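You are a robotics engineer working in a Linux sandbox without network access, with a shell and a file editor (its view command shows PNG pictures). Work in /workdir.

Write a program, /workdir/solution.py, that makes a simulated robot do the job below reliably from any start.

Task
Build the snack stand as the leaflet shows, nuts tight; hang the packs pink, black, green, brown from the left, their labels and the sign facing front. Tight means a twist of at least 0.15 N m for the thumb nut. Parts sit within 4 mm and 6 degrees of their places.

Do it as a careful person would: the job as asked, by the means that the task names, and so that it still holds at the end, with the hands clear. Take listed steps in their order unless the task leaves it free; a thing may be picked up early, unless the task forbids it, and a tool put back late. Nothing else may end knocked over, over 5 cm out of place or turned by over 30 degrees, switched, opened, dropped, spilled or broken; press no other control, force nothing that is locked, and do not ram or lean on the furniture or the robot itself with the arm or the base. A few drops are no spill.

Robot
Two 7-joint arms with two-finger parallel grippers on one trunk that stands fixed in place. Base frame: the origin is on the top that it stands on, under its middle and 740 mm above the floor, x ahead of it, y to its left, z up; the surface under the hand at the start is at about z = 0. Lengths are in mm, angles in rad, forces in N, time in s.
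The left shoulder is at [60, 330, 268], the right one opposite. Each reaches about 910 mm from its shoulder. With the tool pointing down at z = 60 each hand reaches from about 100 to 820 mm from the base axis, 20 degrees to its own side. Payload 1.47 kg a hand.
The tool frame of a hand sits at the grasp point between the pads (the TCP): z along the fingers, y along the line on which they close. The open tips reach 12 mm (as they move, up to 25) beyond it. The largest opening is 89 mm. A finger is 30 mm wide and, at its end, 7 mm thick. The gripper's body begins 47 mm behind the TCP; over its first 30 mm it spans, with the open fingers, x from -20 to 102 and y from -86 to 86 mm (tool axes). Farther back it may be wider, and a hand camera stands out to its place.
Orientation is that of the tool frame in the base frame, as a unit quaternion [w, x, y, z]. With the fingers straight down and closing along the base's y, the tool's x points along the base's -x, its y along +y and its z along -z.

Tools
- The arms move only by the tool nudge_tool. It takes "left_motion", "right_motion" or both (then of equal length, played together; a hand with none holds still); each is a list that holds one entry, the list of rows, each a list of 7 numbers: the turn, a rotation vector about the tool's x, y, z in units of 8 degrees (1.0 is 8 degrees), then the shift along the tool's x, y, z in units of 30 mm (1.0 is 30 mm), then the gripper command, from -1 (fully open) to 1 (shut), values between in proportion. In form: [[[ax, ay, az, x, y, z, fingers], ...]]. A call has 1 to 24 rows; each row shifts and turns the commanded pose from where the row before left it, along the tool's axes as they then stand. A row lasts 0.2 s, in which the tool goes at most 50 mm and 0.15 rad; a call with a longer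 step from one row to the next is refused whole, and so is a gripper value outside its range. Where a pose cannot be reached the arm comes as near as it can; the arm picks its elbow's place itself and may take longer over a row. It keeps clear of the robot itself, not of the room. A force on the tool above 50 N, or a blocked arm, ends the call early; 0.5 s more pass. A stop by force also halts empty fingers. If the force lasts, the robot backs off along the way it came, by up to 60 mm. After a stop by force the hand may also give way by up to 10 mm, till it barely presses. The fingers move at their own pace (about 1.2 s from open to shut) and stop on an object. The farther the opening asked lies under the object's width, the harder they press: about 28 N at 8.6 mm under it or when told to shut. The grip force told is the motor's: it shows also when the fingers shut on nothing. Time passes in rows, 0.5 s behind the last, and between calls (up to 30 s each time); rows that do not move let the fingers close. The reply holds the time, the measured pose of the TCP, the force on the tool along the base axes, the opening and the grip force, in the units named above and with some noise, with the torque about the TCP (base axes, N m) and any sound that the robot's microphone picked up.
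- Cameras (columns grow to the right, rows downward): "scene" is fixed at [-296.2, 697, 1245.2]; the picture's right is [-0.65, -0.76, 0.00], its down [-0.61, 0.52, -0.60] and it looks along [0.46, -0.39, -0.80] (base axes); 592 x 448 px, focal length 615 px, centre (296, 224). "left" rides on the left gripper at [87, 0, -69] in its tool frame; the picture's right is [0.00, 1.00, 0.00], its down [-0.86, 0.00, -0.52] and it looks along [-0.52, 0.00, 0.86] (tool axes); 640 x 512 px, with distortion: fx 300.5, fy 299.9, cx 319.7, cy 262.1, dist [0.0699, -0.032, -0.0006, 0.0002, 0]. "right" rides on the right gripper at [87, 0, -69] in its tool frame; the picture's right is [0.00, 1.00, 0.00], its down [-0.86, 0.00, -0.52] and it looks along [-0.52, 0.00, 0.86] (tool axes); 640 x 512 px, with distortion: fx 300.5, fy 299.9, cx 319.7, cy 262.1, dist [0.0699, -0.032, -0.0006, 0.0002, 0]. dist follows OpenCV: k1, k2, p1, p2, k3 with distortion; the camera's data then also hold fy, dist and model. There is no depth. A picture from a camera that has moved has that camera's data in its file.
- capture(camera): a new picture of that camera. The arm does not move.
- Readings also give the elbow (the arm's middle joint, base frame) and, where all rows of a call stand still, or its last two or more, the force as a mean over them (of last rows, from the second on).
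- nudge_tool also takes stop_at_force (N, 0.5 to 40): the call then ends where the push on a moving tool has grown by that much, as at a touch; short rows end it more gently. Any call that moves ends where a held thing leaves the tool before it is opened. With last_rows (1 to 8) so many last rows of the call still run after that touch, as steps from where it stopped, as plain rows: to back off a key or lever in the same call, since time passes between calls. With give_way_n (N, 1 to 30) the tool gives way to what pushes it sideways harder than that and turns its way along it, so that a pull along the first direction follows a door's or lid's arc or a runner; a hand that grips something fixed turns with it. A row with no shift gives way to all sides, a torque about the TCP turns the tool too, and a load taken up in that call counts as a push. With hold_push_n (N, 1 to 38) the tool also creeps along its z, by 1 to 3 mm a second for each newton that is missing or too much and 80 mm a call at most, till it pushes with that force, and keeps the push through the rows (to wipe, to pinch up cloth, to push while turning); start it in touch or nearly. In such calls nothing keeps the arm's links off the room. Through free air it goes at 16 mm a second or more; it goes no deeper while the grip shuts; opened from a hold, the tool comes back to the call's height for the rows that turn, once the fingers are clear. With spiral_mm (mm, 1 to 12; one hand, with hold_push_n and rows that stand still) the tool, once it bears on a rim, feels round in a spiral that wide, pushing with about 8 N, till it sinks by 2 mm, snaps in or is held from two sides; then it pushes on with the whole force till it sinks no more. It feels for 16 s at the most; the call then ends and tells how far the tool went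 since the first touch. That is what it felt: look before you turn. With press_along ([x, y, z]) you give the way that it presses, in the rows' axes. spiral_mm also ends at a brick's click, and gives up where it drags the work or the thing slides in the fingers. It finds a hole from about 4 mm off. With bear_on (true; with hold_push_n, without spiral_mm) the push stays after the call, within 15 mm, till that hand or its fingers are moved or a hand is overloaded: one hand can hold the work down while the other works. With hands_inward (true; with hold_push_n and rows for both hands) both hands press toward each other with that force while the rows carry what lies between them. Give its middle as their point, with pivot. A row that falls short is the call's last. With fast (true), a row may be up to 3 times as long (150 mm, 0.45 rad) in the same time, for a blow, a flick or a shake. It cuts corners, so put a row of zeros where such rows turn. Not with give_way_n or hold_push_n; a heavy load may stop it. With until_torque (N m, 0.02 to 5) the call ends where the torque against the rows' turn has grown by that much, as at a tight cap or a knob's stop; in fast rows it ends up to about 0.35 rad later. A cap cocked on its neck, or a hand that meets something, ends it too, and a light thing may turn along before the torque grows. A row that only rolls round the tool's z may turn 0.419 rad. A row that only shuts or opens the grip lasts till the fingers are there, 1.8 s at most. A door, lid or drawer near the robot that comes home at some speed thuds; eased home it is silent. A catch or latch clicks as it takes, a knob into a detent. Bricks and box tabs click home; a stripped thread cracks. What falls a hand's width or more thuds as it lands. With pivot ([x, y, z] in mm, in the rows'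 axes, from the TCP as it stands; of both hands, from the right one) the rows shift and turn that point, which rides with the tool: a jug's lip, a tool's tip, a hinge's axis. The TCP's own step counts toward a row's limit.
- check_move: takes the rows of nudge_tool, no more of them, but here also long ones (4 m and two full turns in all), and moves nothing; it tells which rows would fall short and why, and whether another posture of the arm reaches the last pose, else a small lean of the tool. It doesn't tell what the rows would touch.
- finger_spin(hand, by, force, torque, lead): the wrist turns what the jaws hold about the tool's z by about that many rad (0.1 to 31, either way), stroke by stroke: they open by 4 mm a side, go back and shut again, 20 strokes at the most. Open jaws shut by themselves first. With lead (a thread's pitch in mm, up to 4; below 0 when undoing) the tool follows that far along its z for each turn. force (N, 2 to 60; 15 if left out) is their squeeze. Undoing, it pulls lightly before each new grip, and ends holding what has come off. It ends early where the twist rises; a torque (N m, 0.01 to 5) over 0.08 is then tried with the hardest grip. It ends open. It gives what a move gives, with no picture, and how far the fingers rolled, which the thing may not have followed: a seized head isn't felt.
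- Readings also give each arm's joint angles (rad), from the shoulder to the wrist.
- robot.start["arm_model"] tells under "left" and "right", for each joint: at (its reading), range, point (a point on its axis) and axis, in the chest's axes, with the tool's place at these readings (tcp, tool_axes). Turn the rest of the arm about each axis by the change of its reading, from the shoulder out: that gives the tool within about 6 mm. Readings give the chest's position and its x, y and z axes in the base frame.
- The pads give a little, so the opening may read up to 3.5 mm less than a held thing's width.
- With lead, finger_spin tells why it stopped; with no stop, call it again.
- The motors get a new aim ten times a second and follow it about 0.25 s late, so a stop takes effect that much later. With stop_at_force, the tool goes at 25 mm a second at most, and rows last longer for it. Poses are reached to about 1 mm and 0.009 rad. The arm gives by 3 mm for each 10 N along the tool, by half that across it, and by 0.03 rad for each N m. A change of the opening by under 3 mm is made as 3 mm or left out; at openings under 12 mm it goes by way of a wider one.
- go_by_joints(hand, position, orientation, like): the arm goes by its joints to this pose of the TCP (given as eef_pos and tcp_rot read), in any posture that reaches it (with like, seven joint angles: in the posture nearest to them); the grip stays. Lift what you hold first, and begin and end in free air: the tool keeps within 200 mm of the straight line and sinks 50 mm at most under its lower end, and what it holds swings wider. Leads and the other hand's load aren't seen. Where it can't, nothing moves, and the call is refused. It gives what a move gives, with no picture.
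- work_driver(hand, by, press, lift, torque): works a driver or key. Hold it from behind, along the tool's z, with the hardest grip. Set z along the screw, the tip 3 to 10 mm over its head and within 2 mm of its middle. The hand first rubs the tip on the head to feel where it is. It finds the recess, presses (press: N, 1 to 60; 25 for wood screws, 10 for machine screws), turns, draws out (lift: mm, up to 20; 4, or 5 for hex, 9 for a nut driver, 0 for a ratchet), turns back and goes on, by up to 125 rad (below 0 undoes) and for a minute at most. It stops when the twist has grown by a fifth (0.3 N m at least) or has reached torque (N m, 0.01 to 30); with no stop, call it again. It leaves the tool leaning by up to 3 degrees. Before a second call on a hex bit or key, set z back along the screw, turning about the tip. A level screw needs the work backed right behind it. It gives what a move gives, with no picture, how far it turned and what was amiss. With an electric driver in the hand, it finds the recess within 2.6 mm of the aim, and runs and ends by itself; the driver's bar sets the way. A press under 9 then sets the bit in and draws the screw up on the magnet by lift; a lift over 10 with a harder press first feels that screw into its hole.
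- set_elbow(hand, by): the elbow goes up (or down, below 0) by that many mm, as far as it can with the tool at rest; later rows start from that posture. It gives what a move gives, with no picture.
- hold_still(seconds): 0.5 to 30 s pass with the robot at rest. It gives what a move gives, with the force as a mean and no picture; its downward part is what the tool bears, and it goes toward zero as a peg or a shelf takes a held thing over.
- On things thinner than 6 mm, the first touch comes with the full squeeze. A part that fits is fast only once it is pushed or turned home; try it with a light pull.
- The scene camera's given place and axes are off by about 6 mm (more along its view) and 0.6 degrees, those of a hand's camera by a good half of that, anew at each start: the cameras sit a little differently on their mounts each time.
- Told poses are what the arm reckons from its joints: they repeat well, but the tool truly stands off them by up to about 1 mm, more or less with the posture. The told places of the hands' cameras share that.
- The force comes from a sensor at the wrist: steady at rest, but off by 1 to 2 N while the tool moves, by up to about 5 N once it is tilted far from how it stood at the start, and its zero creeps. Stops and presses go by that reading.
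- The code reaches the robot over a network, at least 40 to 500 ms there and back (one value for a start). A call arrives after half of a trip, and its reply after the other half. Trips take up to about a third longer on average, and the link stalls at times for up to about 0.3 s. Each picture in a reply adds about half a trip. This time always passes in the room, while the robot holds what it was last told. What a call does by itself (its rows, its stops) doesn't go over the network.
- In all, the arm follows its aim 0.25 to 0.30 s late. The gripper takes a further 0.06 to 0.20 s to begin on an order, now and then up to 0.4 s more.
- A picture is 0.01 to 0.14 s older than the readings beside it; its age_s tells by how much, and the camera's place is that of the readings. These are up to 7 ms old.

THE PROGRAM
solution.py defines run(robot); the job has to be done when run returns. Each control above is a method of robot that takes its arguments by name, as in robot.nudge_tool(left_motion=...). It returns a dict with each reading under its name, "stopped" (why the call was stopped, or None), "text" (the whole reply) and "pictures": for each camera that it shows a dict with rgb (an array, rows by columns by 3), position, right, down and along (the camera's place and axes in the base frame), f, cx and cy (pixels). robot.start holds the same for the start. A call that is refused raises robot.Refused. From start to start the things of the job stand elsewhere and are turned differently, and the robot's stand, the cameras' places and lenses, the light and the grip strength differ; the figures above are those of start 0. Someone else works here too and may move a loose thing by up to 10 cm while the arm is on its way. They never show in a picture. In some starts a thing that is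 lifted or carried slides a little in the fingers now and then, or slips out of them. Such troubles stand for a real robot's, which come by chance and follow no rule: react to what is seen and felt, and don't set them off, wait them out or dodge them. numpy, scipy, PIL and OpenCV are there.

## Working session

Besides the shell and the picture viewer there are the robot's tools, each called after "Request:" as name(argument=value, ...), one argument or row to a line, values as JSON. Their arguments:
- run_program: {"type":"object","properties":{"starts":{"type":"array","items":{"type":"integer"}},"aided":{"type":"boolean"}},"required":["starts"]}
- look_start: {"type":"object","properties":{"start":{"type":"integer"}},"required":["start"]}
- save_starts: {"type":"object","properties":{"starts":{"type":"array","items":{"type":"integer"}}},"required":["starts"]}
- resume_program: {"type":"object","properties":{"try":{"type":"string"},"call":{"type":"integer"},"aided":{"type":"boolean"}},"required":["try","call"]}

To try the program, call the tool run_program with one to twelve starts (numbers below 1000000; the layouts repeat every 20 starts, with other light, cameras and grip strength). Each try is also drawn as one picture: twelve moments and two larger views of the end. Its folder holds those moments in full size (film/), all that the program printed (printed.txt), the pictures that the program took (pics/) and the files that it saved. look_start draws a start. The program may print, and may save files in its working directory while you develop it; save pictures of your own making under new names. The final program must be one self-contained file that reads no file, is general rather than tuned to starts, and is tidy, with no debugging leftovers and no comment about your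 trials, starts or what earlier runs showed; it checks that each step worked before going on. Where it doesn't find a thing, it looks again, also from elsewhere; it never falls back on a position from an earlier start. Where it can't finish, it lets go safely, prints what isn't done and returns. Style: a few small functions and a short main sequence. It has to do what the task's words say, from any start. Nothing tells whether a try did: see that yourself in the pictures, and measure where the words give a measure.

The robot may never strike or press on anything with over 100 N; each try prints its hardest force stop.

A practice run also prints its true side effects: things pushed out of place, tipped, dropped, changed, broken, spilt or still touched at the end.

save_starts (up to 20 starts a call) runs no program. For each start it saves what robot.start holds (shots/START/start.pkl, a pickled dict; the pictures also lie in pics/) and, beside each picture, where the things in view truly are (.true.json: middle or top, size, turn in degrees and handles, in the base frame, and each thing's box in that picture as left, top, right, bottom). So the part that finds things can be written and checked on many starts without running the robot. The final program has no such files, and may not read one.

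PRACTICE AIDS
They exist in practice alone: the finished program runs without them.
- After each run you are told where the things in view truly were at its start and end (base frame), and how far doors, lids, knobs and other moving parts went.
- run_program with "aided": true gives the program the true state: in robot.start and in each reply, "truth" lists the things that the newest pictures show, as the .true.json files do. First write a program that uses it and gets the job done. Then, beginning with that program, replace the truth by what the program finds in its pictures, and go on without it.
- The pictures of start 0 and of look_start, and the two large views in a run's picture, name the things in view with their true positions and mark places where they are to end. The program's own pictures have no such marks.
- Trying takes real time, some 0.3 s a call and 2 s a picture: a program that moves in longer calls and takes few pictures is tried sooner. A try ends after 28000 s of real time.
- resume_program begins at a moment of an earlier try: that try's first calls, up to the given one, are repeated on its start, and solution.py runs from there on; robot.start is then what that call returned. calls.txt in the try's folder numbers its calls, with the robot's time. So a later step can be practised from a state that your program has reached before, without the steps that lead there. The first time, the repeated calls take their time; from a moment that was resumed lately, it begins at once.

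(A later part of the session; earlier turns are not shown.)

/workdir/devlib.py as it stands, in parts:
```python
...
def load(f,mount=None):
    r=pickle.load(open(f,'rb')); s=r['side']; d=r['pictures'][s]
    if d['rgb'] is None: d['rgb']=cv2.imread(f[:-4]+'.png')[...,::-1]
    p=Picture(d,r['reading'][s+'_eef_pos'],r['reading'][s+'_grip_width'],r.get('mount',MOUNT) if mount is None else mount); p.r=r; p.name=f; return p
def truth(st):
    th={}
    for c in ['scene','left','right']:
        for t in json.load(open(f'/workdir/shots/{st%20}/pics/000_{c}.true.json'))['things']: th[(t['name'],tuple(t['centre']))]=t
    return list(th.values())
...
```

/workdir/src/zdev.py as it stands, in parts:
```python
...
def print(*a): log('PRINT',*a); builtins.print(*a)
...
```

```bash
cd /workdir && cat src/d_arm.py src/e_fit.py
```

```text
# ---------------------------------------------------------------- moving the arms

class Failed(Exception):
    """A step did not work out."""


class Arm:
    """One arm with its gripper and its camera."""

    def __init__(self, robot, side, reading, room):
        self.robot, self.side, self.reading, self.room = robot, side, reading, room
        self.chain = Chain(reading["arm_model"][side], frame(np.array(reading["chest axes"]).T, reading["chest position"]))
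        self.aim, self.asked = self.pose, self.width
        self.mount, self.other = MOUNT, None

    @property
    def pose(self):
        w, x, y, z = self.reading[self.side + "_tcp_rot"]
        return frame(Rotation.from_quat([x, y, z, w]).as_matrix(), self.reading[self.side + "_eef_pos"])

    @property
    def here(self):
        """The pose as measured in place and as asked in turn: the wrist's small error of turn outlasts straight moves."""
        return frame(self.aim[:3, :3], self.pose[:3, 3])

    @property
    def joints(self):
        return np.array(self.reading[self.side + "_joint angles"])

    @property
    def width(self):
        return self.reading[self.side + "_grip_width"]

    @property
    def force(self):
        return np.array(self.reading[self.side + "_ft_force"])

    @property
    def torque(self):
        return np.array(self.reading[self.side + "_wrist_torque"])

    def call(self, control, **arguments):
        """Runs a control of the robot and tells why it stopped, if it did."""
        self.reading.update(getattr(self.robot, control)(**arguments))
        return self.reading["stopped"]

    def capture(self):
        screens = [(thing, thing.pose, thing.solids) for thing in self.room if thing.pose is not None and thing.shape[0][0]]
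        screens.append((None, self.other.pose, finger_solids(self.other.width)))
        data = self.robot.capture(camera=self.side)["pictures"][self.side]
        return Picture(data, self.pose[:3, 3], self.width, self.mount, screens)

    def move(self, pose, step=30.0, **options):
        return move({self: pose}, step, **options)

    def grip(self, opening):
        play({self: [(self.aim, opening)]})

    def balls(self):
        """The hand and what it holds, in the tool frame."""
        return np.vstack([placed(thing.grips[self], thing.balls()) for thing in self.room if self in thing.grips]
                         + [hand_balls(self.width)])

    def gaps(self, joints):
        """The clearance of each posture to the room, the other arm and the arm's own column."""
        balls = self.chain.balls(joints, self.balls())
        other = self.other.chain.balls(self.other.joints[None], self.other.balls())[0]
        other = other[(other[:, 3] > 5) | (np.arange(len(other)) % 5 == 0)]
        own, far = (np.array([(*arm.chain.points[0][:2], z, radius) for z in range(0, 271, 30)])
                    for arm, radius in ((self, 77), (self.other, 62)))
        gaps = clearance(self.room, balls).min(1)
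        for mine, theirs in ((balls, np.vstack([other, far]) + (0, 0, 0, 15)), (balls[:, 8:], own)):
            apart = cdist(mine[..., :3].reshape(-1, 3), theirs[:, :3]) - theirs[:, 3]
            gaps = np.minimum(gaps, (apart.min(1).reshape(len(joints), -1) - mine[..., 3]).min(1))
        return gaps

    def choices(self, pose, then=(), margin=3.0):
        """Postures for the pose, best first, from which the straight moves to the next poses work too."""
        start = joints = self.chain.postures(pose)
        if not len(start):
            return start
        good, slack = self.gaps(start) > margin, self.chain.slack(start)
        for before, after in zip((pose, *then), then):
            for point in between(before, after, stages(before, after, 30.0)):
                joints, reached = self.chain.solve(point, joints)
                slack, good = np.minimum(slack, self.chain.slack(joints)), good & reached
            good &= clearance(self.room, self.chain.balls(joints, np.zeros((0, 4)))).min(1) > margin
        cost = (np.abs(start[:, 2]) + 0.3 * np.abs(start[:, 4]) + 0.25 * np.abs(start - self.joints).sum(1)
                + 8 * np.maximum(0, 0.3 - slack))
        order = np.argsort(cost)
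        return start[order[(good & (slack > 0.04))[order]]]

    def is_clear(self, start, end, margin, upright):
        """Whether the straight way in joint space is free, and keeps the tool's lean where that is asked."""
        way = np.linspace(start, end, int(np.abs(end - start).max() / 0.05) + 3)
        tools = self.chain.forward(way)[0]
        if upright and -tools[:, 2, 2].max() < np.cos(np.arccos(-tools[[0, -1], 2, 2].max()) + np.radians(20)):
            return False
        from_ends = np.minimum(norm(tools[:, :3, 3] - tools[0, :3, 3]), norm(tools[:, :3, 3] - tools[-1, :3, 3]))
        needed = np.minimum(margin, self.gaps(way[[0, -1]]).min() - 1.5 + 0.15 * from_ends)
        return all((self.gaps(way[k::4]) >= needed[k::4]).all() for k in (2, 0, 1, 3) if k < len(way))

    def raised(self, joints):
        """The posture and some like it with the hand higher."""
        pose, found = self.chain.forward(joints[None])[0][0], [joints]
        for height in range(30, 331, 30):
            joints, reached = self.chain.solve(shift(z=height) @ pose, np.atleast_2d(joints))
            if not reached[0] or self.chain.slack(joints[0]) < 0.02:
                break
            found += [joints[0]] if height in (60, 150, 240, 330) else []
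        return found

    def route(self, goal, margin, upright):
        """Postures that lead to the goal through free air, or None."""
        starts, ends = self.raised(self.joints), self.raised(goal)
        starts = [joints for k, joints in enumerate(starts) if k == 0 or self.is_clear(starts[0], joints, margin, upright)]
        ends = [joints for k, joints in enumerate(ends) if k == 0 or self.is_clear(joints, goal, margin, upright)]
        for i, j in sorted(itertools.product(range(len(starts)), range(len(ends))), key=sum):
            if self.is_clear(starts[i], ends[j], margin, upright):
                return [starts[i]] * (i > 0) + [ends[j]] * (j > 0) + [goal]
        dice = np.random.default_rng(0)
        for spread in np.linspace(0.1, 0.8, 80):
            start, end = starts[dice.integers(len(starts))], ends[dice.integers(len(ends))]
            via = (start + end) / 2 + dice.normal(0, spread, 7)
            tool = self.chain.forward(via[None])[0][0]
            if self.chain.slack(via) > 0.1 and self.gaps(via[None])[0] > margin + 10 and (not upright or tool[2, 2] < -0.9) \
                    and self.is_clear(start, via, margin, upright) and self.is_clear(via, end, margin, upright):
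                return [start, via, end, goal]
        return None

    def swing(self, goal, pose=None):
        """Goes to a posture by the joints, in legs short enough for the robot to accept them."""
        start = self.joints
        tools, span = self.chain.forward(np.linspace(start, goal, 9))[0], np.abs(goal - start).max()
        bulge = tools[:, :3, 3] - np.linspace(tools[0, :3, 3], tools[-1, :3, 3], 9)
        if pose is None and span < 0.03:
            return
        if norm(bulge).max() < 130 and tools[:, 2, 3].min() > tools[[0, -1], 2, 3].min() - 30:
            end = tools[-1] if pose is None else pose
            x, y, z, w = map(float, Rotation.from_matrix(end[:3, :3]).as_quat())
            try:
                stopped = self.call("go_by_joints", hand=self.side, position=end[:3, 3].tolist(),
                                    orientation=[w, x, y, z], like=goal.tolist())
            except self.robot.Refused:
                if span < 0.25:
                    raise
            else:
                self.aim = self.pose if stopped else end
                if stopped:
                    raise Failed(f"the {self.side} arm was stopped on its way: {stopped}")
                return
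        self.swing((start + goal) / 2)
        self.swing(goal, pose)

    def travel(self, pose, then=(), margin=15.0, upright=False):
        """Goes to the pose through free air, in a posture that suits the moves after it. Tells whether it could."""
        for goal in self.choices(pose, then)[:5]:
            legs = self.route(goal, margin, upright)
            if legs:
                try:
                    for leg in legs[:-1]:
                        self.swing(leg)
                    self.swing(goal, pose)
                    return True
                except self.robot.Refused:
                    continue
        return False


def nearest_on(way, pose):
    """The pose on a way of straight pieces that is nearest to this one."""
    found = []
    for start, end in zip(way, way[1:]):
        piece, got = (np.r_[other[:3, 3] - start[:3, 3], untwist(inv(start) @ other)[3:]] for other in (end, pose))
        piece *= np.clip(piece @ got / max(piece @ piece, 1e-6), 0 if found else -20, 1)
        found.append((norm(got - piece), frame(at=piece[:3]) @ start @ twist(np.r_[0, 0, 0, piece[3:]])))
    return min(found, key=lambda entry: entry[0])[1]


def play(motions, **options):
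    """Plays each arm's (pose, opening) steps as rows, together, and tells why they stopped, if they did."""
    leader = next(iter(motions))
    for first in range(0, len(motions[leader]), 24):
        ways, rows = {}, {}
        for arm, steps in motions.items():
            poses, openings = zip(*steps[first:first + 24])
            ways[arm], arm.asked = (arm.aim, *poses), openings[-1]
            changes = np.array([untwist(inv(before) @ after) for before, after in zip(ways[arm], poses)])
            rows[arm.side + "_motion"] = [np.c_[changes[:, 3:] / 8, changes[:, :3] / 30, 1 - np.array(openings) / 44.5].tolist()]
        stopped = leader.call("nudge_tool", **rows, **options)
        for arm, way in ways.items():
            arm.aim = nearest_on(way, arm.pose) if stopped else way[-1]
            off = untwist(inv(arm.aim) @ arm.pose)
            if norm(off[:3]) > 2.5 + 0.5 * norm(arm.force) or norm(off[3:]) > 1.5 + 3 * norm(arm.torque):
                note("re-based", off)
                arm.aim = arm.pose
        if stopped:
            return stopped
    return None


def move(goals, step=30.0, **options):
    """Moves hands straight to their goals, together."""
    count = max(stages(arm.aim, goal, step) for arm, goal in goals.items())
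    return play({arm: [(pose, arm.asked) for pose in between(arm.aim, goal, count)] for arm, goal in goals.items()}, **options)


def viewing(target, distance, yaw, lean=0.0, above=15.0):
    """The tool pose whose camera sees the target clear of the fingers, along a ray that leans so far from the plumb."""
    pose = pointing((0, 0, 0), yaw, 31.1 - above - lean)
    ray = flat((0, 0, 0), yaw)[:3, :3] @ (np.sin(np.radians(lean)), 0, -np.cos(np.radians(lean)))
    return frame(pose[:3, :3], np.asarray(target) - distance * ray - apply(pose, MOUNT[:3, 3]))


# ---------------------------------------------------------------- finding things in pictures

PAINTS = {  # the tint that falls at its outline; its ranges of red / green, blue / green and brightness (the table: 1)
    "red": ((2, -4, 2), (2.3, 30), (0.5, 2.2), (0.15, 1.2)),
    "pink": ((2.5, -5, 2.5), (1.9, 3.3), (1.05, 1.6), (0.35, 1.1)),
    "green": ((-2, 4, -3), (0.2, 0.7), (0.1, 0.6), (0.25, 1.0)),
    "brown": ((0, -1.5, -2.5), (1.35, 1.85), (0.45, 0.75), (0.25, 0.56)),
    "black": ((-1.5, -1.5, -1.5), (0.85, 1.3), (0.72, 1.2), (0.0, 0.33)),
    "dark": ((-1.5, -1.5, -1.5), (0.85, 1.25), (0.75, 1.2), (0.0, 0.6)),
    "teak": ((4, -1, -3), (1.33, 1.7), (0.52, 0.82), (0.5, 1.2)),
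    "pine": ((3, 0, -3), (1.12, 1.32), (0.55, 0.85), (0.6, 1.8)),
    "orange": ((3, -1, -4), (1.45, 2.0), (0.1, 0.52), (0.45, 1.4)),
    "white": ((0, 0, 3), (0.9, 1.1), (0.88, 1.1), (1.28, 3.0)),
    "light": ((1, 1, 1),),
    "any": (None,),
}


def mask_of(picture, paint):
    """Two layers: the pixels of that paint, and those that the fingers leave free."""
    if paint not in picture.masks:
        smooth = cv2.GaussianBlur(picture.even, (0, 0), 0.8) + 0.01
        values = (smooth[..., 0] / smooth[..., 1], smooth[..., 2] / smooth[..., 1], smooth.mean(2))
        mask = np.all([(low < value) & (value < high) for value, (low, high) in zip(values, PAINTS[paint][1:])], 0)
        free = cv2.copyMakeBorder(np.ones(np.subtract(mask.shape, 2), np.uint8), 1, 1, 1, 1, cv2.BORDER_CONSTANT)
        for solid in finger_solids(picture.opening)[1:]:
            hull = cv2.convexHull(picture.pixels(apply(picture.tool, solid.corners)).round().astype(np.int32))
            cv2.fillConvexPoly(free, hull, 0)
            cv2.polylines(free, [hull], True, 0, 5)
        picture.masks[paint] = np.dstack([mask * free, free]).astype(np.float32)
    return picture.masks[paint]


TABLE = np.dstack(np.meshgrid(np.arange(60.0, 680, 2), np.arange(-700.0, 700, 2), indexing="ij"))


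def blobs(pictures, paint, heights, lengths, share=0.52):
    """Poses on the table, y along the length, where that share of the pictures has a patch of the paint at such a height."""
    plan = np.zeros(TABLE.shape[:2], np.uint8)
    for height in heights:
        points = np.dstack([TABLE, np.full(TABLE.shape[:2], height)])
        votes = sum(sample(mask_of(picture, paint), picture.pixels(points)) for picture in pictures)
        plan |= votes[..., 0] > np.maximum(share * votes[..., 1], 0.8)
    plan, found = cv2.morphologyEx(plan, cv2.MORPH_CLOSE, np.ones((9, 9) if lengths[0] > 40 else (3, 3))), []
    for contour in cv2.findContours(plan, cv2.RETR_EXTERNAL, cv2.CHAIN_APPROX_NONE)[0]:
        (x, y), size, angle = cv2.minAreaRect(TABLE[contour[:, 0, 1], contour[:, 0, 0]].astype(np.float32))
        if lengths[0] < max(size) < lengths[1]:
            found.append(flat((x, y, 0), (angle + 90 * (size[0] > size[1]) + 90) % 180 - 90))
    return found


def visible_outline(thing, pose, picture, spacing):
    """For each paint of the thing, the points of its outline (own frame) that show, and their normals in the picture."""
    eye = apply(inv(pose), picture.pose[:3, 3])
    spacing *= max(min(norm(solid.corners - eye).min() for solid in thing.solids), 80) / picture.focal[0]
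    for paint, solids in (entry for entry in thing.shape if entry[0]):
        points, outward = (np.vstack(column) for column in zip(*(solid.outline(eye, spacing) for solid in solids)))
        beside, far = points + outward * norm(points - eye)[:, None] / picture.focal[0], norm(points - eye)
        world, pixels = apply(pose, beside), picture.pixels(apply(pose, points))
        rays = unit(world - picture.pose[:3, 3])
        shows = (rays @ picture.pose[:3, 2] > 0.58) & (np.abs(pixels - (320, 256)) < (312, 248)).all(1)
        for solid in thing.solids:
            shows &= solid.entry(eye, beside) > (1e6 if solid in solids else 1 - 2.5 / far)
        for owner, place, screens in picture.screens if shows.any() else ():
            back = inv(place)
            start = apply(back, picture.pose[:3, 3])
            for solid in screens if owner is not thing else ():
                way = place[:3, :3] @ (solid.middle - start)
                if (rays @ way).max() ** 2 > way @ way - solid.radius ** 2:
                    shows &= solid.entry(start, apply(back, world)) > 1 - 2 / far
        if shows.any():
            yield paint, points[shows], unit(picture.pixels(world[shows]) - pixels[shows])


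def fit(thing, prior, pictures, slack, about=np.eye(4), reaches=(6, 4, 2.5, 2), spacing=3.0):
    """The pose near the prior whose outline matches the pictures, and the share of the outline that is then found.

    slack tells how far the prior may be off (mm, degrees), along and about the axes of a frame on the thing."""
    def changed(six):
        return prior @ about @ twist(six) @ inv(about)

    change, score = np.zeros(7), 0.0
    firmness = np.diag(1 / np.r_[slack, 0.3] ** 2)
    for reach in reaches:
        pose, slopes, gaps, weights = changed(change), [], [], []
        nearby = [changed(change + 0.05 * step) for step in np.eye(7)[:6]]
        for picture in pictures:
            for paint, points, normals in visible_outline(thing, pose, picture, spacing):
                pixels = picture.pixels(apply(pose, points))
                offsets, steps = find_edges(picture.even, pixels, normals, reach, PAINTS[paint][0])
                moved = picture.pixels([apply(other, points) for other in nearby])
                slopes.append(np.c_[((moved - pixels) * normals).sum(2).T / 0.05, np.ones(len(points))])
                gaps.append(offsets + slopes[-1][:, :6] @ change[:6])
                weights.append(np.clip((steps - 0.15) / 0.6, 0, 1))
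        if sum(map(len, gaps)) < 8:
            return prior, 0.0
        slopes, gaps, weights = np.vstack(slopes), np.concatenate(gaps), np.concatenate(weights)
        for scale in np.array([1, 0.6, 0.4, 0.3, 0.3]) * reach:
            trust = weights / (1 + ((gaps - slopes @ change) / scale) ** 2) ** 2
            change = np.linalg.solve((slopes.T * trust) @ slopes + firmness, slopes.T @ (trust * gaps))
        score = (weights * np.exp(-0.5 * (gaps - slopes @ change) ** 2)).sum() / (len(gaps) + 8)
    return changed(change), score


def best_fit(thing, guesses, pictures, slack, about=np.eye(4)):
    """The best of the fits that begin at the guesses."""
    rough = sorted((fit(thing, guess, pictures, slack, about, (10, 6, 3), 6.0) for guess in guesses), key=lambda found: -found[1])
    return max([fit(thing, pose, pictures, slack, about) for pose, _ in rough[:4]] + [(np.eye(4), 0.0)],
               key=lambda found: found[1])
```

```bash
cd /workdir && cat src/f_parts.py src/g_find.py src/h_hands.py src/i_job.py
```

```text
# ---------------------------------------------------------------- the parts (x to the back, y to the left, z up)

SOCKETS = [shift(22.5, y, 36) for y in (190, -190)]
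HOLES = [shift(0, y, 0) for y in (190, -190)]
NOTCHES = [shift(0, y, 3.7) for y in (125.5, 42, -42, -125.5)]
POST_STANDS = [shift(0, y, 4) for y in (32, -32)]

SOCKET = [("any", [disc(0, 0, 0, 13)]), ("dark", [disc(0, 0, 0.1, 8.1)])]
BASE = [("teak", [box(-55, 55, -215, 215, 0, 22)]), ("dark", mirrored(disc(22.5, 190, 36, 8.1)))]
BOARD = [("pine", [box(-246, 21, -65, 65, 0, 4), box(-21, 21, -65, 65, 4, 36), box(-67, -61, -60, 60, 4, 30),
                   box(-142, -136, -60, 60, 4, 30)])]
POST = [("any", [rod((0, 0, 0), (0, 0, 172), 8), joined(rod((0, 0, 172), (0, 0, 190.5), 3), disc(0, 0, 193, 2.1))]),
        ("any", [disc(0, 0, 172.1, 8)])]
RAIL = [("white", [box(-2.9, 2.9, -170, 170, 0, 23), box(-2.9, 2.9, -32, 32, 0, 28)] + mirrored(
    box(-2.9, 2.9, 52, 115.5, 0, 28), box(-2.9, 2.9, 135.5, 170, 0, 28), box(-13.8, 13.8, 170, 205.8, 0, 8),
    box(15.4, 25.7, 148, 166, 0, 30), box(2.9, 15.4, 148, 166, 0, 4))), ("dark", mirrored(disc(0, 190, 8.1, 3.4)))]
SIGN = [("orange", [box(-2, 2, -161, 161, 0, 90)])]
NUT = [("dark", [rod((0, 0, 0), (0, 0, 12), 12.8)]), ("black", [disc(0, 0, 12.1, 3)])]
CHEEK = joined(box(3.7, 7.3, -8.3, 8.3, 3, 19.3), box(5.6, 7.3, -8.3, 8.3, 0, 19.3))
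PRONG = [rod((-7.3, 0, 7.9), (-41, 0, 7.9), 1.4, 10), rod((-41, 0, 7.9), (-50, 0, 14.2), 1.4, 10)]
HOOK = [("red", [box(-7.3, 7.3, -8.3, 8.3, 19.3, 30.6)] + mirrored(CHEEK, flip=(-1, 1, 1))), ("any", PRONG)]
LEAFLET = [("white", [box(0, 3, -210, 210, 0, 297)])]
WALLS = [(None, [box(-200, 900, -900, 900, -100, 0), box(680, 900, -900, 900, 0, 1200), box(430, 900, -900, 900, 730, 1200),
                 box(-65, 60, -55, 55, 0, 130), box(-60, 40, -35, 35, 0, 800), box(-80, 160, -70, 70, 760, 1100)])]


def pack_shape(paint):
    """A pack, from the middle of the hole in its header."""
    return [(paint, [box(-1.5, 1.5, -37.7, 37.7, -21, 11.5)]), ("any", [rod((-0.1, 0, 0), (0.1, 0, 0), 6.7)]),
            (None, [joined(box(-1, 1, -37, 37, -133, -23), box(-17, 17, -30, 30, -125, -60))])]


# ---------------------------------------------------------------- finding the parts

LEVEL = (15, 15, 0.5, 0.5, 0.5, 5)
BOTH_WAYS = (np.eye(4), turn(Z, 180))
HOOK_WAYS = [turn(Z, yaw) @ shift(z=height) @ lie @ shift(z=-17) for yaw in range(0, 360, 30)
             for lie, height in ((np.eye(4), 22), (turn(X, 90), 10), (turn(X, -90), 10), (turn(Y, 90), 10))]
OVERVIEWS = {"left": (((320, 170), 20), ((330, 280), 130), ((330, 290), -90)),
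             "right": (((330, -60), 0), ((330, -280), -90), ((350, -220), 180))}


class Part(Thing):
    """A thing to look for: at which heights and how long its paint shows, and the ways in which it may lie there."""

    def __init__(self, name, shape, heights=(), lengths=(0, 0), ways=(), slack=LEVEL):
        super().__init__(name, shape)
        self.heights, self.lengths, self.ways, self.slack = heights, lengths, ways, slack

    def spots(self, pictures, share=0.52):
        return blobs(pictures, self.shape[0][0], self.heights, self.lengths, share)

    def spot(self, pictures, near=None):
        """Takes its pose from the pictures, if they show it (near that point), and tells whether they do."""
        for share in (0.52, 0.3):
            spots = [spot for spot in self.spots(pictures, share) if near is None or norm((spot[:3, 3] - near)[:2]) < 22]
            pose, score = best_fit(self, [spot @ way for spot in spots for way in self.ways], pictures, self.slack)
            note(self.name, "spot", len(spots), pose, score)
            if score > 0.55:
                self.rest = pose
                return True
        return False

    def check(self, pictures, slack, about=np.eye(4)):
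        """Refines its pose from the pictures, and tells whether they show it where it was."""
        pose, score = fit(self, self.rest, pictures, slack, about, (10, 6, 4, 2.5, 2))
        note(self.name, "check", pose, score, untwist(inv(self.rest) @ pose))
        if score > 0.45:
            self.rest = pose
        return score > 0.45


def look(arm, target, distance=230.0, lean=25.0, yaws=(-90, 90, 0, 180, -135, 135, -45, 45), count=2):
    """Pictures of the target from different sides."""
    taken = {}
    for yaw in yaws:
        if len(taken) < count and all(abs(wrap(yaw - other)) > 80 for other in taken) \
                and arm.travel(viewing(target, distance, yaw, lean)):
            taken[yaw] = arm.capture()
    return list(taken.values())


def park(arm):
    side = np.sign(arm.chain.points[0][1])
    if not arm.travel(pointing((160, 330 * side, 600), -120 * side)):
        raise Failed(f"the {arm.side} arm finds no free way back")


def overview(arm, turned=0.0):
    """Pictures of the arm's half of the table. The first ones also tell how the camera sits on the hand."""
    arm.grip(89)
    pictures = [picture for (x, y), yaw in OVERVIEWS[arm.side] for picture in look(
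        arm, (x, y, 0), 470, 0, yaw + turned + np.array([0, 30, -30, 60, -60]), 1)]
    if arm.mount is MOUNT and len(pictures) > 1:
        arm.grip(14)
        arm.mount = calibrate([pictures[-1], arm.capture()], pictures)
        arm.grip(89)
    park(arm)
    return pictures


# ---------------------------------------------------------------- taking, carrying and letting go

IN_HAND = (1.5, 0.4, 1.5, 0.6, 3, 0.6)


def grasp_at(point, width, yaw=0.0, pitch=0.0):
    """The tool pose that has the middle of its fingertips at the point, when the jaws are that far apart."""
    return pointing(point, yaw, pitch) @ shift(z=-tip_reach(width))


def approach(pose):
    """The poses by which a hand comes to a grasp: high over it, just short of it, and there."""
    short = pose @ shift(z=-25)
    return shift(z=max(20, 98 - short[2, 3])) @ short, short, pose


def take(part, grasps, width, opening, slack, later=()):
    """Grips the part with each hand at its grasp (in the part's frame). Tells whether the hands have it."""
    seen = {}
    for arm, grasp in grasps.items():
        arm.grip(opening)
        high, *rest = approach(part.pose @ grasp)
        if not arm.travel(high, rest + [pose @ grasp for pose in later]):
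            raise Failed(f"the {arm.side} hand can't reach the {part.name}")
    for arm, grasp in grasps.items():
        if not part.check([arm.capture()], slack):
            return False
        seen[arm] = approach(part.pose @ grasp)
    stopped = any(move({arm: poses[k] for arm, poses in seen.items()}, step, stop_at_force=6) for k, step in ((1, 5), (2, 3)))
    if not stopped:
        play({arm: [(arm.aim, 0)] for arm in grasps})
        if all(-3.6 < arm.width - width < 2 for arm in grasps):
            part.grips = {arm: inv(grasp) for arm, grasp in grasps.items()}
            return True
        play({arm: [(arm.aim, opening)] for arm in grasps})
    for k in (1, 0):
        move({arm: poses[k] for arm, poses in seen.items()})
    return False


def carry(part, goal, step=20.0, **options):
    """Moves the hands that hold the part so that it goes straight to the goal."""
    start = part.pose
    way = between(start, goal, stages(start, goal, step, step / 5))
    return play({arm: [(pose @ inv(start) @ arm.aim, arm.asked) for pose in way] for arm in part.grips}, **options)


def actual(part, arm=None):
    """Where a held part is, by the measured place of (one of) its hands."""
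    arm = arm or next(iter(part.grips))
    return arm.here @ part.grips[arm]


def regard(arm, part, picture):
    """Measures how the part sits in the hand."""
    about = inv(part.grips[arm])
    pose, score = fit(part, actual(part, arm), [picture], IN_HAND, about, (5, 3, 2, 2))
    note(part.name, "in hand", pose, score, untwist(inv(actual(part, arm) @ about) @ pose @ about))
    part.grips[arm] = inv(arm.here) @ pose


def lower(part, goal, force):
    """Lowers a held part to the goal, or till it bears with that force. Tells how far over the goal it then is."""
    end = shift(z=-0.55 * force) @ goal
    carry(part, end, max(1.0, norm((end - part.pose)[:3, 3]) / 23), stop_at_force=force)
    return actual(part)[2, 3] - goal[2, 3]


def enter(part, goals, depth):
    """Tries one goal after the other, each that deep in an opening, till the part goes in. Gives the one that worked."""
    for goal in goals:
        carry(part, shift(z=depth + 2) @ goal)
        left = lower(part, goal, 3.5)
        note("enter", left)
        if left < depth - 3.5:
            return goal
    raise Failed(f"the {part.name} doesn't go in")


def let_go(part, opening, away=60.0):
    """Opens the hands that hold the part and draws them back."""
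    hands, part.rest, part.grips = list(part.grips), actual(part), {}
    play({arm: [(arm.aim, opening)] for arm in hands})
    move({arm: arm.aim @ shift(z=-away) for arm in hands}, 12)


def dither(step, rings=2):
    """Small level shifts to try in turn, the first being none."""
    return [shift()] + [shift(*(step * ring * np.array([np.cos(angle), np.sin(angle)])))
                        for ring in range(1, rings + 1) for angle in np.arange(6 * ring) * np.pi / 3 / ring]


# ---------------------------------------------------------------- the job

class Job:
    """The two arms and all that stands around them."""

    def __init__(self, robot):
        self.base = Part("base", BASE, [20], (380, 470), BOTH_WAYS)
        self.board = Part("parts board", BOARD, [4], (240, 320), [way @ turn(Z, 90) @ shift(112) for way in BOTH_WAYS])
        self.rail = Part("rail", RAIL, [30], (360, 470), [way @ shift(z=14) for way in BOTH_WAYS])
        self.sign = Part("sign", SIGN, [85], (250, 440), [shift(z=5)], (15, 15, 0.5, 0.5, 3, 5))
        self.leaflet = Part("leaflet", LEAFLET, [10], (400, 650), [shift(x, y, 6) @ turn(Y, 30) for x in (-95, -70)
                                                                   for y in (-60, -40, -20, 0)], (20, 20, 1, 1, 2, 3))
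        self.posts = [Part("post", POST) for _ in SOCKETS]
        self.nuts = [Part("thumb nut", NUT, [12], (16, 40), [shift(z=2)], (6, 6, 3, 8, 8, 1)) for _ in HOLES]
        self.hooks = [Part("hook", HOOK, [10, 20, 30], (8, 60), HOOK_WAYS, (8, 8, 8, 15, 15, 15)) for _ in NOTCHES]
        self.packs = [Part(paint + " pack", pack_shape(paint), [143], (55, 100), [shift(z=136.5)], (8, 8, 1, 1, 1, 8))
                      for paint in ("pink", "black", "green", "brown")]
        self.side_wall = Thing("side wall", [(None, [box(-500, 900, -400, 0, 0, 1200)])], shift(y=-520))
        self.clutter = Thing("clutter", [(None, [box(130, 680, -700, 700, -300, 0)])], shift(z=215))
        self.room = [Thing("walls", WALLS, np.eye(4)), self.side_wall, self.clutter, self.base, self.board, self.rail, self.sign,
                     self.leaflet, *self.posts, *self.nuts, *self.hooks, *self.packs]
        reading = dict(robot.start)
        self.left, self.right = (Arm(robot, side, reading, self.room) for side in ("left", "right"))
        self.left.other, self.right.other = self.right, self.left


def survey(job):
    """Finds the large things."""
    job.leaflet.rest = flat((480, 330, 0)) @ turn(Y, 30)
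    job.pictures = overview(job.left) + overview(job.right)
    for part in (job.base, job.board, job.rail, job.sign, job.leaflet):
        if not part.spot(job.pictures):
            raise Failed(f"the {part.name} is not to be seen")
    for post, stand in zip(job.posts, POST_STANDS):
        post.rest = job.board.rest @ stand
    find_packs(job)
    job.clutter.rest = shift(z=58)


def find_packs(job):
    spots = [spot[:3, 3] for pack in job.packs for spot in pack.spots(job.pictures[3:]) if spot[1, 3] < job.base.rest[1, 3] - 230]
    middle = np.mean(spots, 0) + 130 * Z
    job.side_wall.rest = shift(y=min(-520, middle[1] - 200))
    pictures = look(job.right, middle, 280, 40, (180, 0, 150, 30, -150, -30))
    for pack in job.packs:
        if not pack.spot(pictures):
            raise Failed(f"the {pack.name} is not to be seen")
    park(job.right)


def set_post(job, post, place):
    arm = job.left
    pictures = look(arm, apply(post.rest, (0, 0, 170)), 200, 25, (-90, 0, 90))
    post.check(pictures, (2, 2, 0.5, 1, 1, 0.1))
    if not take(post, {arm: grasp_at((0, 0, 143), 16)}, 16, 40, (1, 1, 0.3, 0.5, 0.5, 0.1)):
        raise Failed("the post was missed")
    carry(post, shift(z=70) @ post.pose, 8)
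    socket = Part("socket", SOCKET)
    socket.rest = job.base.rest @ place
    for yaw in (0, -40, 40, -80, 80):
        poses = [flat(socket.rest[:3, 3] + height * Z, yaw) @ inv(post.grips[arm]) for height in (40, 4, -30)]
        if arm.travel(poses[0], poses[1:], upright=True):
            break
    carry(post, frame(post.pose[:3, :3], socket.rest[:3, 3] + 12 * Z))
    picture = arm.capture()
    regard(arm, post, picture)
    socket.check([picture], (3, 3, 0.1, 0.1, 0.1, 0.1))
    goal = flat(socket.rest[:3, 3], yaw_of(post.pose))
    goal = enter(post, [offset @ shift(z=-7) @ goal for offset in dither(0.8)], 7)
    note("home", lower(post, shift(z=-23) @ goal, 15))
    let_go(post, 30)
    post.rest = flat(socket.rest[:3, 3] - 30 * Z)


def spanning(left, right, at, y):
    """The upright pose whose y runs from the right point to the left one, and that has that y of its own at a point."""
    along = unit(left - right)
    back = unit(np.cross(along, Z))
    return frame(np.c_[back, along, np.cross(back, along)], at - y * along)


def set_rail(job):
    rail, hands = job.rail, (job.left, job.right)
    seat = job.base.rest @ shift(22.5, 0, 178)
    aside, raised = seat @ shift(32, 0, 25), shift(z=195) @ rail.rest
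    grasps = {arm: grasp_at((0, 95 * side, 16.5), 6, -90 * side) for arm, side in zip(hands, (1, -1))}
    if not take(rail, grasps, 5.8, 14, (3, 3, 0.5, 0.3, 1, 1), (raised, aside)):
        raise Failed("the rail was missed")
    carry(rail, shift(z=15) @ rail.pose, 4)
    carry(rail, shift(z=180) @ rail.pose)
    carry(rail, aside)
    studs = []
    for arm, post, hole in zip(hands, job.posts, HOLES):
        picture = arm.capture()
        regard(arm, rail, picture)
        post.check([picture], (1.5, 1.5, 0.2, 0.7, 0.7, 0.1), shift(z=15))
        studs.append(apply(post.rest, (0, 0, 193)) - (actual(rail, arm) @ hole)[:3, 3])
    left, right = ((actual(rail) @ hole)[:3, 3] + way * (1, 1, 0) for hole, way in zip(HOLES, studs))
    left[2] = right[2] = seat[2, 3] + 21
    note("studs", left, right, norm(left - right))
    carry(rail, spanning(left, right + 9 * Z, left + 4 * Z, 190))
    goal = enter(rail, [offset @ spanning(left, right + 9 * Z, left - 7 * Z, 190) for offset in dither(1.2)], 7)
    left = (goal @ HOLES[0])[:3, 3] - 9 * Z
    goal = enter(rail, [spanning(left, end, end, -190) for end in (apply(offset, right - 7 * Z) for offset in dither(1.2))], 7)
    note("home", lower(rail, flat(np.r_[goal[:2, 3], seat[2, 3]], yaw_of(goal)), 8))
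    let_go(rail, 24)
```

View /workdir/start0/pics/000_scene.png

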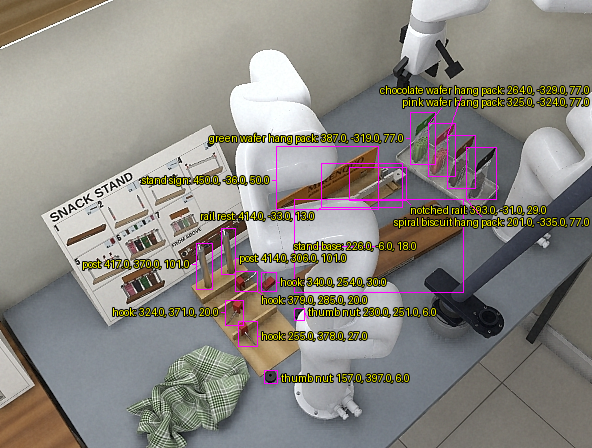

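```bash
cd /workdir && ls runs/ runs/020_start112 && tail -5 runs/020_start112/calls.txt && cat devlib.py && cat lg && ./lg 020_start112 | tail -40
```

```text
runs/:
002_start1
003_start12
004_start5
005_start10
005_start7
006_start10
006_start12
006_start5
006_start7
007_start12
008_start12
009_start100
009_start101
009_start102
009_start103
009_start104
009_start105
009_start107
009_start108
009_start109
009_start111
009_start114
009_start117
010_start105
011_start105
012_start100
012_start101
012_start102
012_start103
012_start104
012_start109
012_start114
012_start117
013_start14
014_start112
015_start112
016_start112
017_start112
018_start112
019_start112
020_start112

runs/020_start112:
084l.pkl
084l.png
085r.pkl
085r.png
092l.pkl
092l.png
093r.pkl
093r.png
calls.txt
film
film.png
log.txt
pics
printed.txt
solution.py
state_rail.pkl
97 157.0 s nudge_tool
98 159.8 s nudge_tool
99 162.8 s nudge_tool
100 164.1 s nudge_tool
101 165.9 s nudge_tool
import pickle,glob,sys,json,os,time
for f in sorted(glob.glob('/workdir/src/[a-y]_*.py')): exec(compile(open(f).read(),f,'exec'))
np.set_printoptions(precision=2,suppress=True,linewidth=170)
def load(f,mount=None):
    r=pickle.load(open(f,'rb')); s=r['side']; d=r['pictures'][s]
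    if d['rgb'] is None: d['rgb']=cv2.imread(f[:-4]+'.png')[...,::-1]
    p=Picture(d,r['reading'][s+'_eef_pos'],r['reading'][s+'_grip_width'],r.get('mount',MOUNT) if mount is None else mount); p.r=r; p.name=f; return p
def truth(st):
    th={}
    for c in ['scene','left','right']:
        for t in json.load(open(f'/workdir/shots/{st%20}/pics/000_{c}.true.json'))['things']: th[(t['name'],tuple(t['centre']))]=t
    return list(th.values())
SET=sorted(glob.glob('/workdir/runs/012_start*'))
def rtruth(run,name): return sorted([t for t in json.load(open(run+'/truth.json')) if name in t['name']],key=lambda t:t['centre'][1])
def surveypics(run,s):
    m=load(run+('/posts_0.pkl' if s=='l' else '/endr_0.pkl')).r['mount']
    return [load(f'{run}/{s}{k}.pkl',m) for k in range(3)]
def crop(p,at,half,sc,dots=(),img=None):
    c=p.pixels(np.array(at,float)); h=np.broadcast_to(half,2); M=np.array([[-sc,0,sc*(c[0]+h[0])],[0,-sc,sc*(c[1]+h[1])]])
    im=cv2.warpAffine(p.rgb if img is None else img,M,(int(2*h[0]*sc),int(2*h[1]*sc)),flags=cv2.INTER_CUBIC)
    for pts,col in dots:
        if len(pts):
            for u,v in p.pixels(pts)@M[:,:2].T+M[:,2]: cv2.circle(im,(int(u*4),int(v*4)),4,col,-1,cv2.LINE_AA,2)
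    return im
def sheet(ims,cols,out='/workdir/tmp/a.png'):
    h=max(i.shape[0] for i in ims); w=max(i.shape[1] for i in ims); W=np.zeros((h*((len(ims)+cols-1)//cols),w*cols,3),np.uint8)
    for k,i in enumerate(ims): W[k//cols*h:k//cols*h+i.shape[0],k%cols*w:k%cols*w+i.shape[1]]=i if i.ndim==3 else i[...,None]
    cv2.imwrite(out,W[...,::-1])
def over(p,thing,pose,at,half,sc,spacing=2.5):
    shape=thing if isinstance(thing,Thing) else Thing("x",thing)
    return crop(p,apply(pose,at),half,sc,[(apply(pose,pts),(0,255,255) if k%2==0 else (0,255,0)) for k,(paint,pts,n) in enumerate(visible_outline(shape,pose,p,spacing))])
def tpose(t,z=0): return flat((*t['centre'][:2],z),t['yaw']+90)
def show(T): return f"{T[:3,3].round(1)} yaw {yaw_of(T):.1f} z{T[:3,2].round(3)[:2]}"
def note(*a): pass
class _R: start=pickle.load(open('/workdir/shots/0/start.pkl','rb'))
def loadj(run,n,job=None):
    """picture number n of a run with the job's state at that time"""
    f=glob.glob(f'/workdir/runs/{run}/{n:03d}?.pkl')[0]; p=load(f); r=p.r; job=job or Job(_R)
    for t,(name,pose,g) in zip(job.room,r['things']): t.rest=pose; t.grips={}; t.g=g
    p.screens+=[(t,t.rest,t.solids) for t in job.room if t.rest is not None and t.shape[0][0]]+[(None,r['other'][0],finger_solids(r['other'][1]))]
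    p.here=frame(r['aim'][:3,:3],p.tool[:3,3]); p.job=job
    return p
def verbose():
    global note
    def note(*a): print('    *',*[show(x) if np.shape(x)==(4,4) else round(float(x),2) if isinstance(x,(float,np.floating)) else x for x in a])
#!/bin/bash
# lg run [from-pattern] [lines] : compact log view
f=$(ls -d /workdir/runs/$1* | tail -1)/log.txt
if [ -n "$2" ]; then sed -n "/$2/,\$p" $f; else cat $f; fi | head -${3:-400} | sed -E 's/\[ +/[/g; s/ +\]/]/g; s/ +/ /g; s/ M\[-?0\.[0-9]* -?0\.[0-9]* -?0\.[0-9]*\] \[/ [/; s/the force on the tool changed by as much.*/F/; s/\{.stop_at_force.: ([0-9.]+)\}/saf\1/' | cut -c1-${W:-190}
 * rail check [427.6 -6. 14.5] y-1.7 z[-0.004 -0.] 0.86 [0.121 -0.201 0.326 0.188 0.002 0.271]
 #86 l nudge4 t142.2 p[430.7 89.8 80.5] y-91.9 z[0.007 -0.002] w14.0/0 F[-0.4 -0.3 0.3] M[0.02 -0.04 -0.01] saf6 
 #86 r nudge4 t142.2 p[424.6 -101.1 80.6] y88.2 z[0.001 -0.001] w14.0/0 F[-0.4 0.1 0.4] M[0. -0.05 0.] saf6 
 #87 l nudge9 t144.6 p[430.7 89.5 55.] y-91.9 z[0.007 -0.002] w14.0/0 F[-0.1 0.2 -0.1] M[-0.02 0.01 -0.01] saf6 
 #87 r nudge9 t144.6 p[424.7 -101.1 55.3] y88.2 z[0.001 -0.001] w14.0/0 F[-0.3 0.2 0.7] M[-0.01 -0.05 0.] saf6 
 #88 l nudge1 t146.0 p[430.6 89.6 54.7] y-91.9 z[0.007 -0.002] w6.0/26 F[-0.2 0.6 0.] M[-0.24 0.03 -0.05] 
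 #88 r nudge1 t146.0 p[424.8 -101. 55.4] y88.2 z[0.001 -0.001] w6.0/26 F[-0.6 -0.1 0.8] M[0.2 -0.09 0.04] 
 #89 l nudge4 t147.4 p[430.3 89.4 69.7] y-91.9 z[0.007 -0.002] w6.0/26 F[-0.2 -0.1 -0.8] M[0.08 -0.01 0.03] 
 #89 r nudge4 t147.4 p[424.6 -101. 70.4] y88.2 z[0.001 -0.001] w6.0/26 F[-0.4 0.3 -0.2] M[-0.08 -0.07 -0.04] 
 #90 l nudge10 t149.9 p[430.7 89.5 249.5] y-91.8 z[0.006 0.003] w6.0/26 F[0.3 1. -1.] M[0.22 0.02 0.05] 
 #90 r nudge10 t149.9 p[425.1 -101.2 249.8] y88.3 z[-0.002 -0.007] w6.0/26 F[-0.8 -0.9 -0.2] M[-0.22 -0.09 -0.01] 
 #91 l nudge4 t151.3 p[358.2 87. 243.3] y-89.5 z[0.004 0.007] w6.0/26 F[0. 3. -0.7] M[0.18 -0.06 -0.01] 
 #91 r nudge4 t151.3 p[359.8 -103.8 243.] y90.6 z[0.007 0.001] w6.0/26 F[-0.4 -2.8 0.1] M[-0.18 0.04 0.02] 
 #92 picture 092l
 * rail in hand [359.1 -7.7 201.7] y0.5 z[-0.002 -0.007] 0.78 [-0.022 0.06 -0.237 0.116 0.312 -0.079]
 * post check [327.1 182.4 6.1] y0.4 z[0. 0.001] 0.81 [0.107 0.298 -0. -0.15 0.245 0.001]
 #93 picture 093r
 * rail in hand [358.8 -8.8 202.8] y0.7 z[-0.003 -0.009] 0.66 [0.319 -0.031 -0.176 -0.078 -0.238 -0.037]
 * post check [329.3 -198.1 5.6] y0.4 z[-0.004 -0.001] 0.76 [-0.255 -0.179 0.022 -0.002 -0.015 -0.001]
 * studs [327.114 182.593 198.849] [328.012 -197.363 198.849] 379.96
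 #94 l nudge2 t152.7 p[327.1 88.2 244.5] y-89.8 z[0.001 -0.027] w6.0/26 F[0. 2.1 -0.8] M[0.21 0.02 0.1] 
 #94 r nudge2 t152.7 p[328. -102.5 250.3] y90.3 z[0.003 -0.031] w6.0/26 F[-0.8 -2. -0.2] M[-0.22 -0.12 -0.06] 
 #95 l nudge1 t153.4 p[327.1 89.3 243.3] y-89.8 z[0.001 -0.027] w6.0/26 F[0.4 1.7 -1.] M[0.2 0.04 0.07] 
 #95 r nudge1 t153.4 p[328.1 -102. 249.1] y90.3 z[0.004 -0.03] w6.0/25 F[-0.6 -1.9 0.5] M[-0.08 -0.04 0.] 
 #96 l nudge11 t156.2 p[327.5 88.3 232.1] y-89.8 z[0.003 -0.028] w6.0/26 F[-0.2 2.4 -0.7] M[0.21 -0.08 0.1] saf3.5 
 #96 r nudge11 t156.2 p[328.7 -102.6 238.1] y90.3 z[0.003 -0.031] w6.0/26 F[-0.7 -2.5 -0.1] M[-0.18 -0.05 -0.03] saf3.5 
 * enter -2.93
 #97 l nudge1 t157.0 p[327.5 88.9 234.] y-90.0 z[0.001 -0.027] w6.0/25 F[-0.7 2. -0.9] M[0.1 -0.04 0.02] 
 #97 r nudge1 t157.0 p[328. -102.1 240.] y90.2 z[0.004 -0.033] w6.0/26 F[0. -1.8 -0.1] M[-0.13 -0.06 -0.09] 
 #98 l nudge11 t159.8 p[327.3 88. 223.2] y-89.8 z[0.001 -0.027] w6.0/26 F[-0.2 0.4 -0.6] M[0.21 -0.03 0.08] saf3.5 
 #98 r nudge11 t159.8 p[328.1 -103.1 229.3] y90.3 z[0.004 -0.033] w6.0/26 F[-0.5 -0.4 0.1] M[-0.2 -0.06 -0.07] saf3.5 
 * enter -2.83
 #99 l nudge12 t162.8 p[328. 87.3 218.5] y-89.8 z[0.001 -0.007] w6.0/25 F[-0.4 1.8 -0.3] M[0.03 0.02 -0.02] saf8 stopped in row 12 (left hand): F
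 #99 r nudge12 t162.8 p[329. -103.6 219.6] y90.3 z[0.003 -0.006] w6.0/25 F[-0.2 -2.3 1.] M[0. -0.1 -0.03] saf8 stopped in row 12 (left hand): F
 * home 0.63
 #100 l nudge1 t164.1 p[327.3 86.8 218.4] y-89.8 z[0.001 -0.007] w23.9/0 F[0.1 0. -0.3] M[0. 0.04 0.] 
 #100 r nudge1 t164.1 p[328.1 -102.9 219.6] y90.3 z[0.003 -0.006] w23.9/0 F[-0.4 0. 0.6] M[0.01 -0.06 0.] 
 #101 l nudge6 t165.9 p[327. 87.6 278.3] y-89.8 z[0.004 -0.007] w23.9/0 F[-0.1 -0.1 -0.5] M[0.02 0.01 -0.02] 
 #101 r nudge6 t165.9 p[327.8 -102.7 279.7] y90.2 z[0.003 -0.006] w23.9/0 F[-0.6 0.1 0.4] M[-0.02 -0.09 0.] 
== rail after call 101 t165.9 cpu1
```

```bash
cd /workdir && cat > tmp/l.py <<'E'
from devlib import *
for st in range(20):
    T=truth(st)
    g=lambda n:[t for t in T if n in t['name']]
    b=g('stand base')[0]
    print(st,'base',b['centre'][:2],round(b['yaw']),'nuts',[(t['centre'],round(np.hypot(t['centre'][0]-60,t['centre'][1]-330))) for t in g('nut')],'hooks',[tuple(t['centre']) for t in g('hook')])
print(set(t['name'] for t in truth(0)))
print([t for t in truth(0) if 'hook' in t['name'] or 'nut' in t['name']][:3])
E
PYTHONPATH=. python tmp/l.py | sed 's/\.0//g'; python - <<'E'
import pickle
s=pickle.load(open('/workdir/shots/0/start.pkl','rb')); print(s.keys())
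E
```

```text
dict_keys(['stopped', 'text', 't', 'left_eef_pos', 'left_tcp_rot', 'left_ft_force', 'left_wrist_torque', 'left_grip_width', 'left_gripper_force', 'left_joint angles', 'left_elbow', 'right_eef_pos', 'right_tcp_rot', 'right_ft_force', 'right_wrist_torque', 'right_grip_width', 'right_gripper_force', 'right_joint angles', 'right_elbow', 'chest position', 'chest axes', 'pictures', 'arm_model'])Traceback (most recent call last):
  File "/workdir/tmp/l.py", line 1, in <module>
    from devlib import *
  File "/workdir/devlib.py", line 2, in <module>
    for f in sorted(glob.glob('/workdir/src/[a-y]_*.py')): exec(compile(open(f).read(),f,'exec'))
                                                           ~~~~^^^^^^^^^^^^^^^^^^^^^^^^^^^^^^^^^^
  File "/workdir/src/a_geom.py", line 3, in <module>
    import cv2
ModuleNotFoundError: No module named 'cv2'
```

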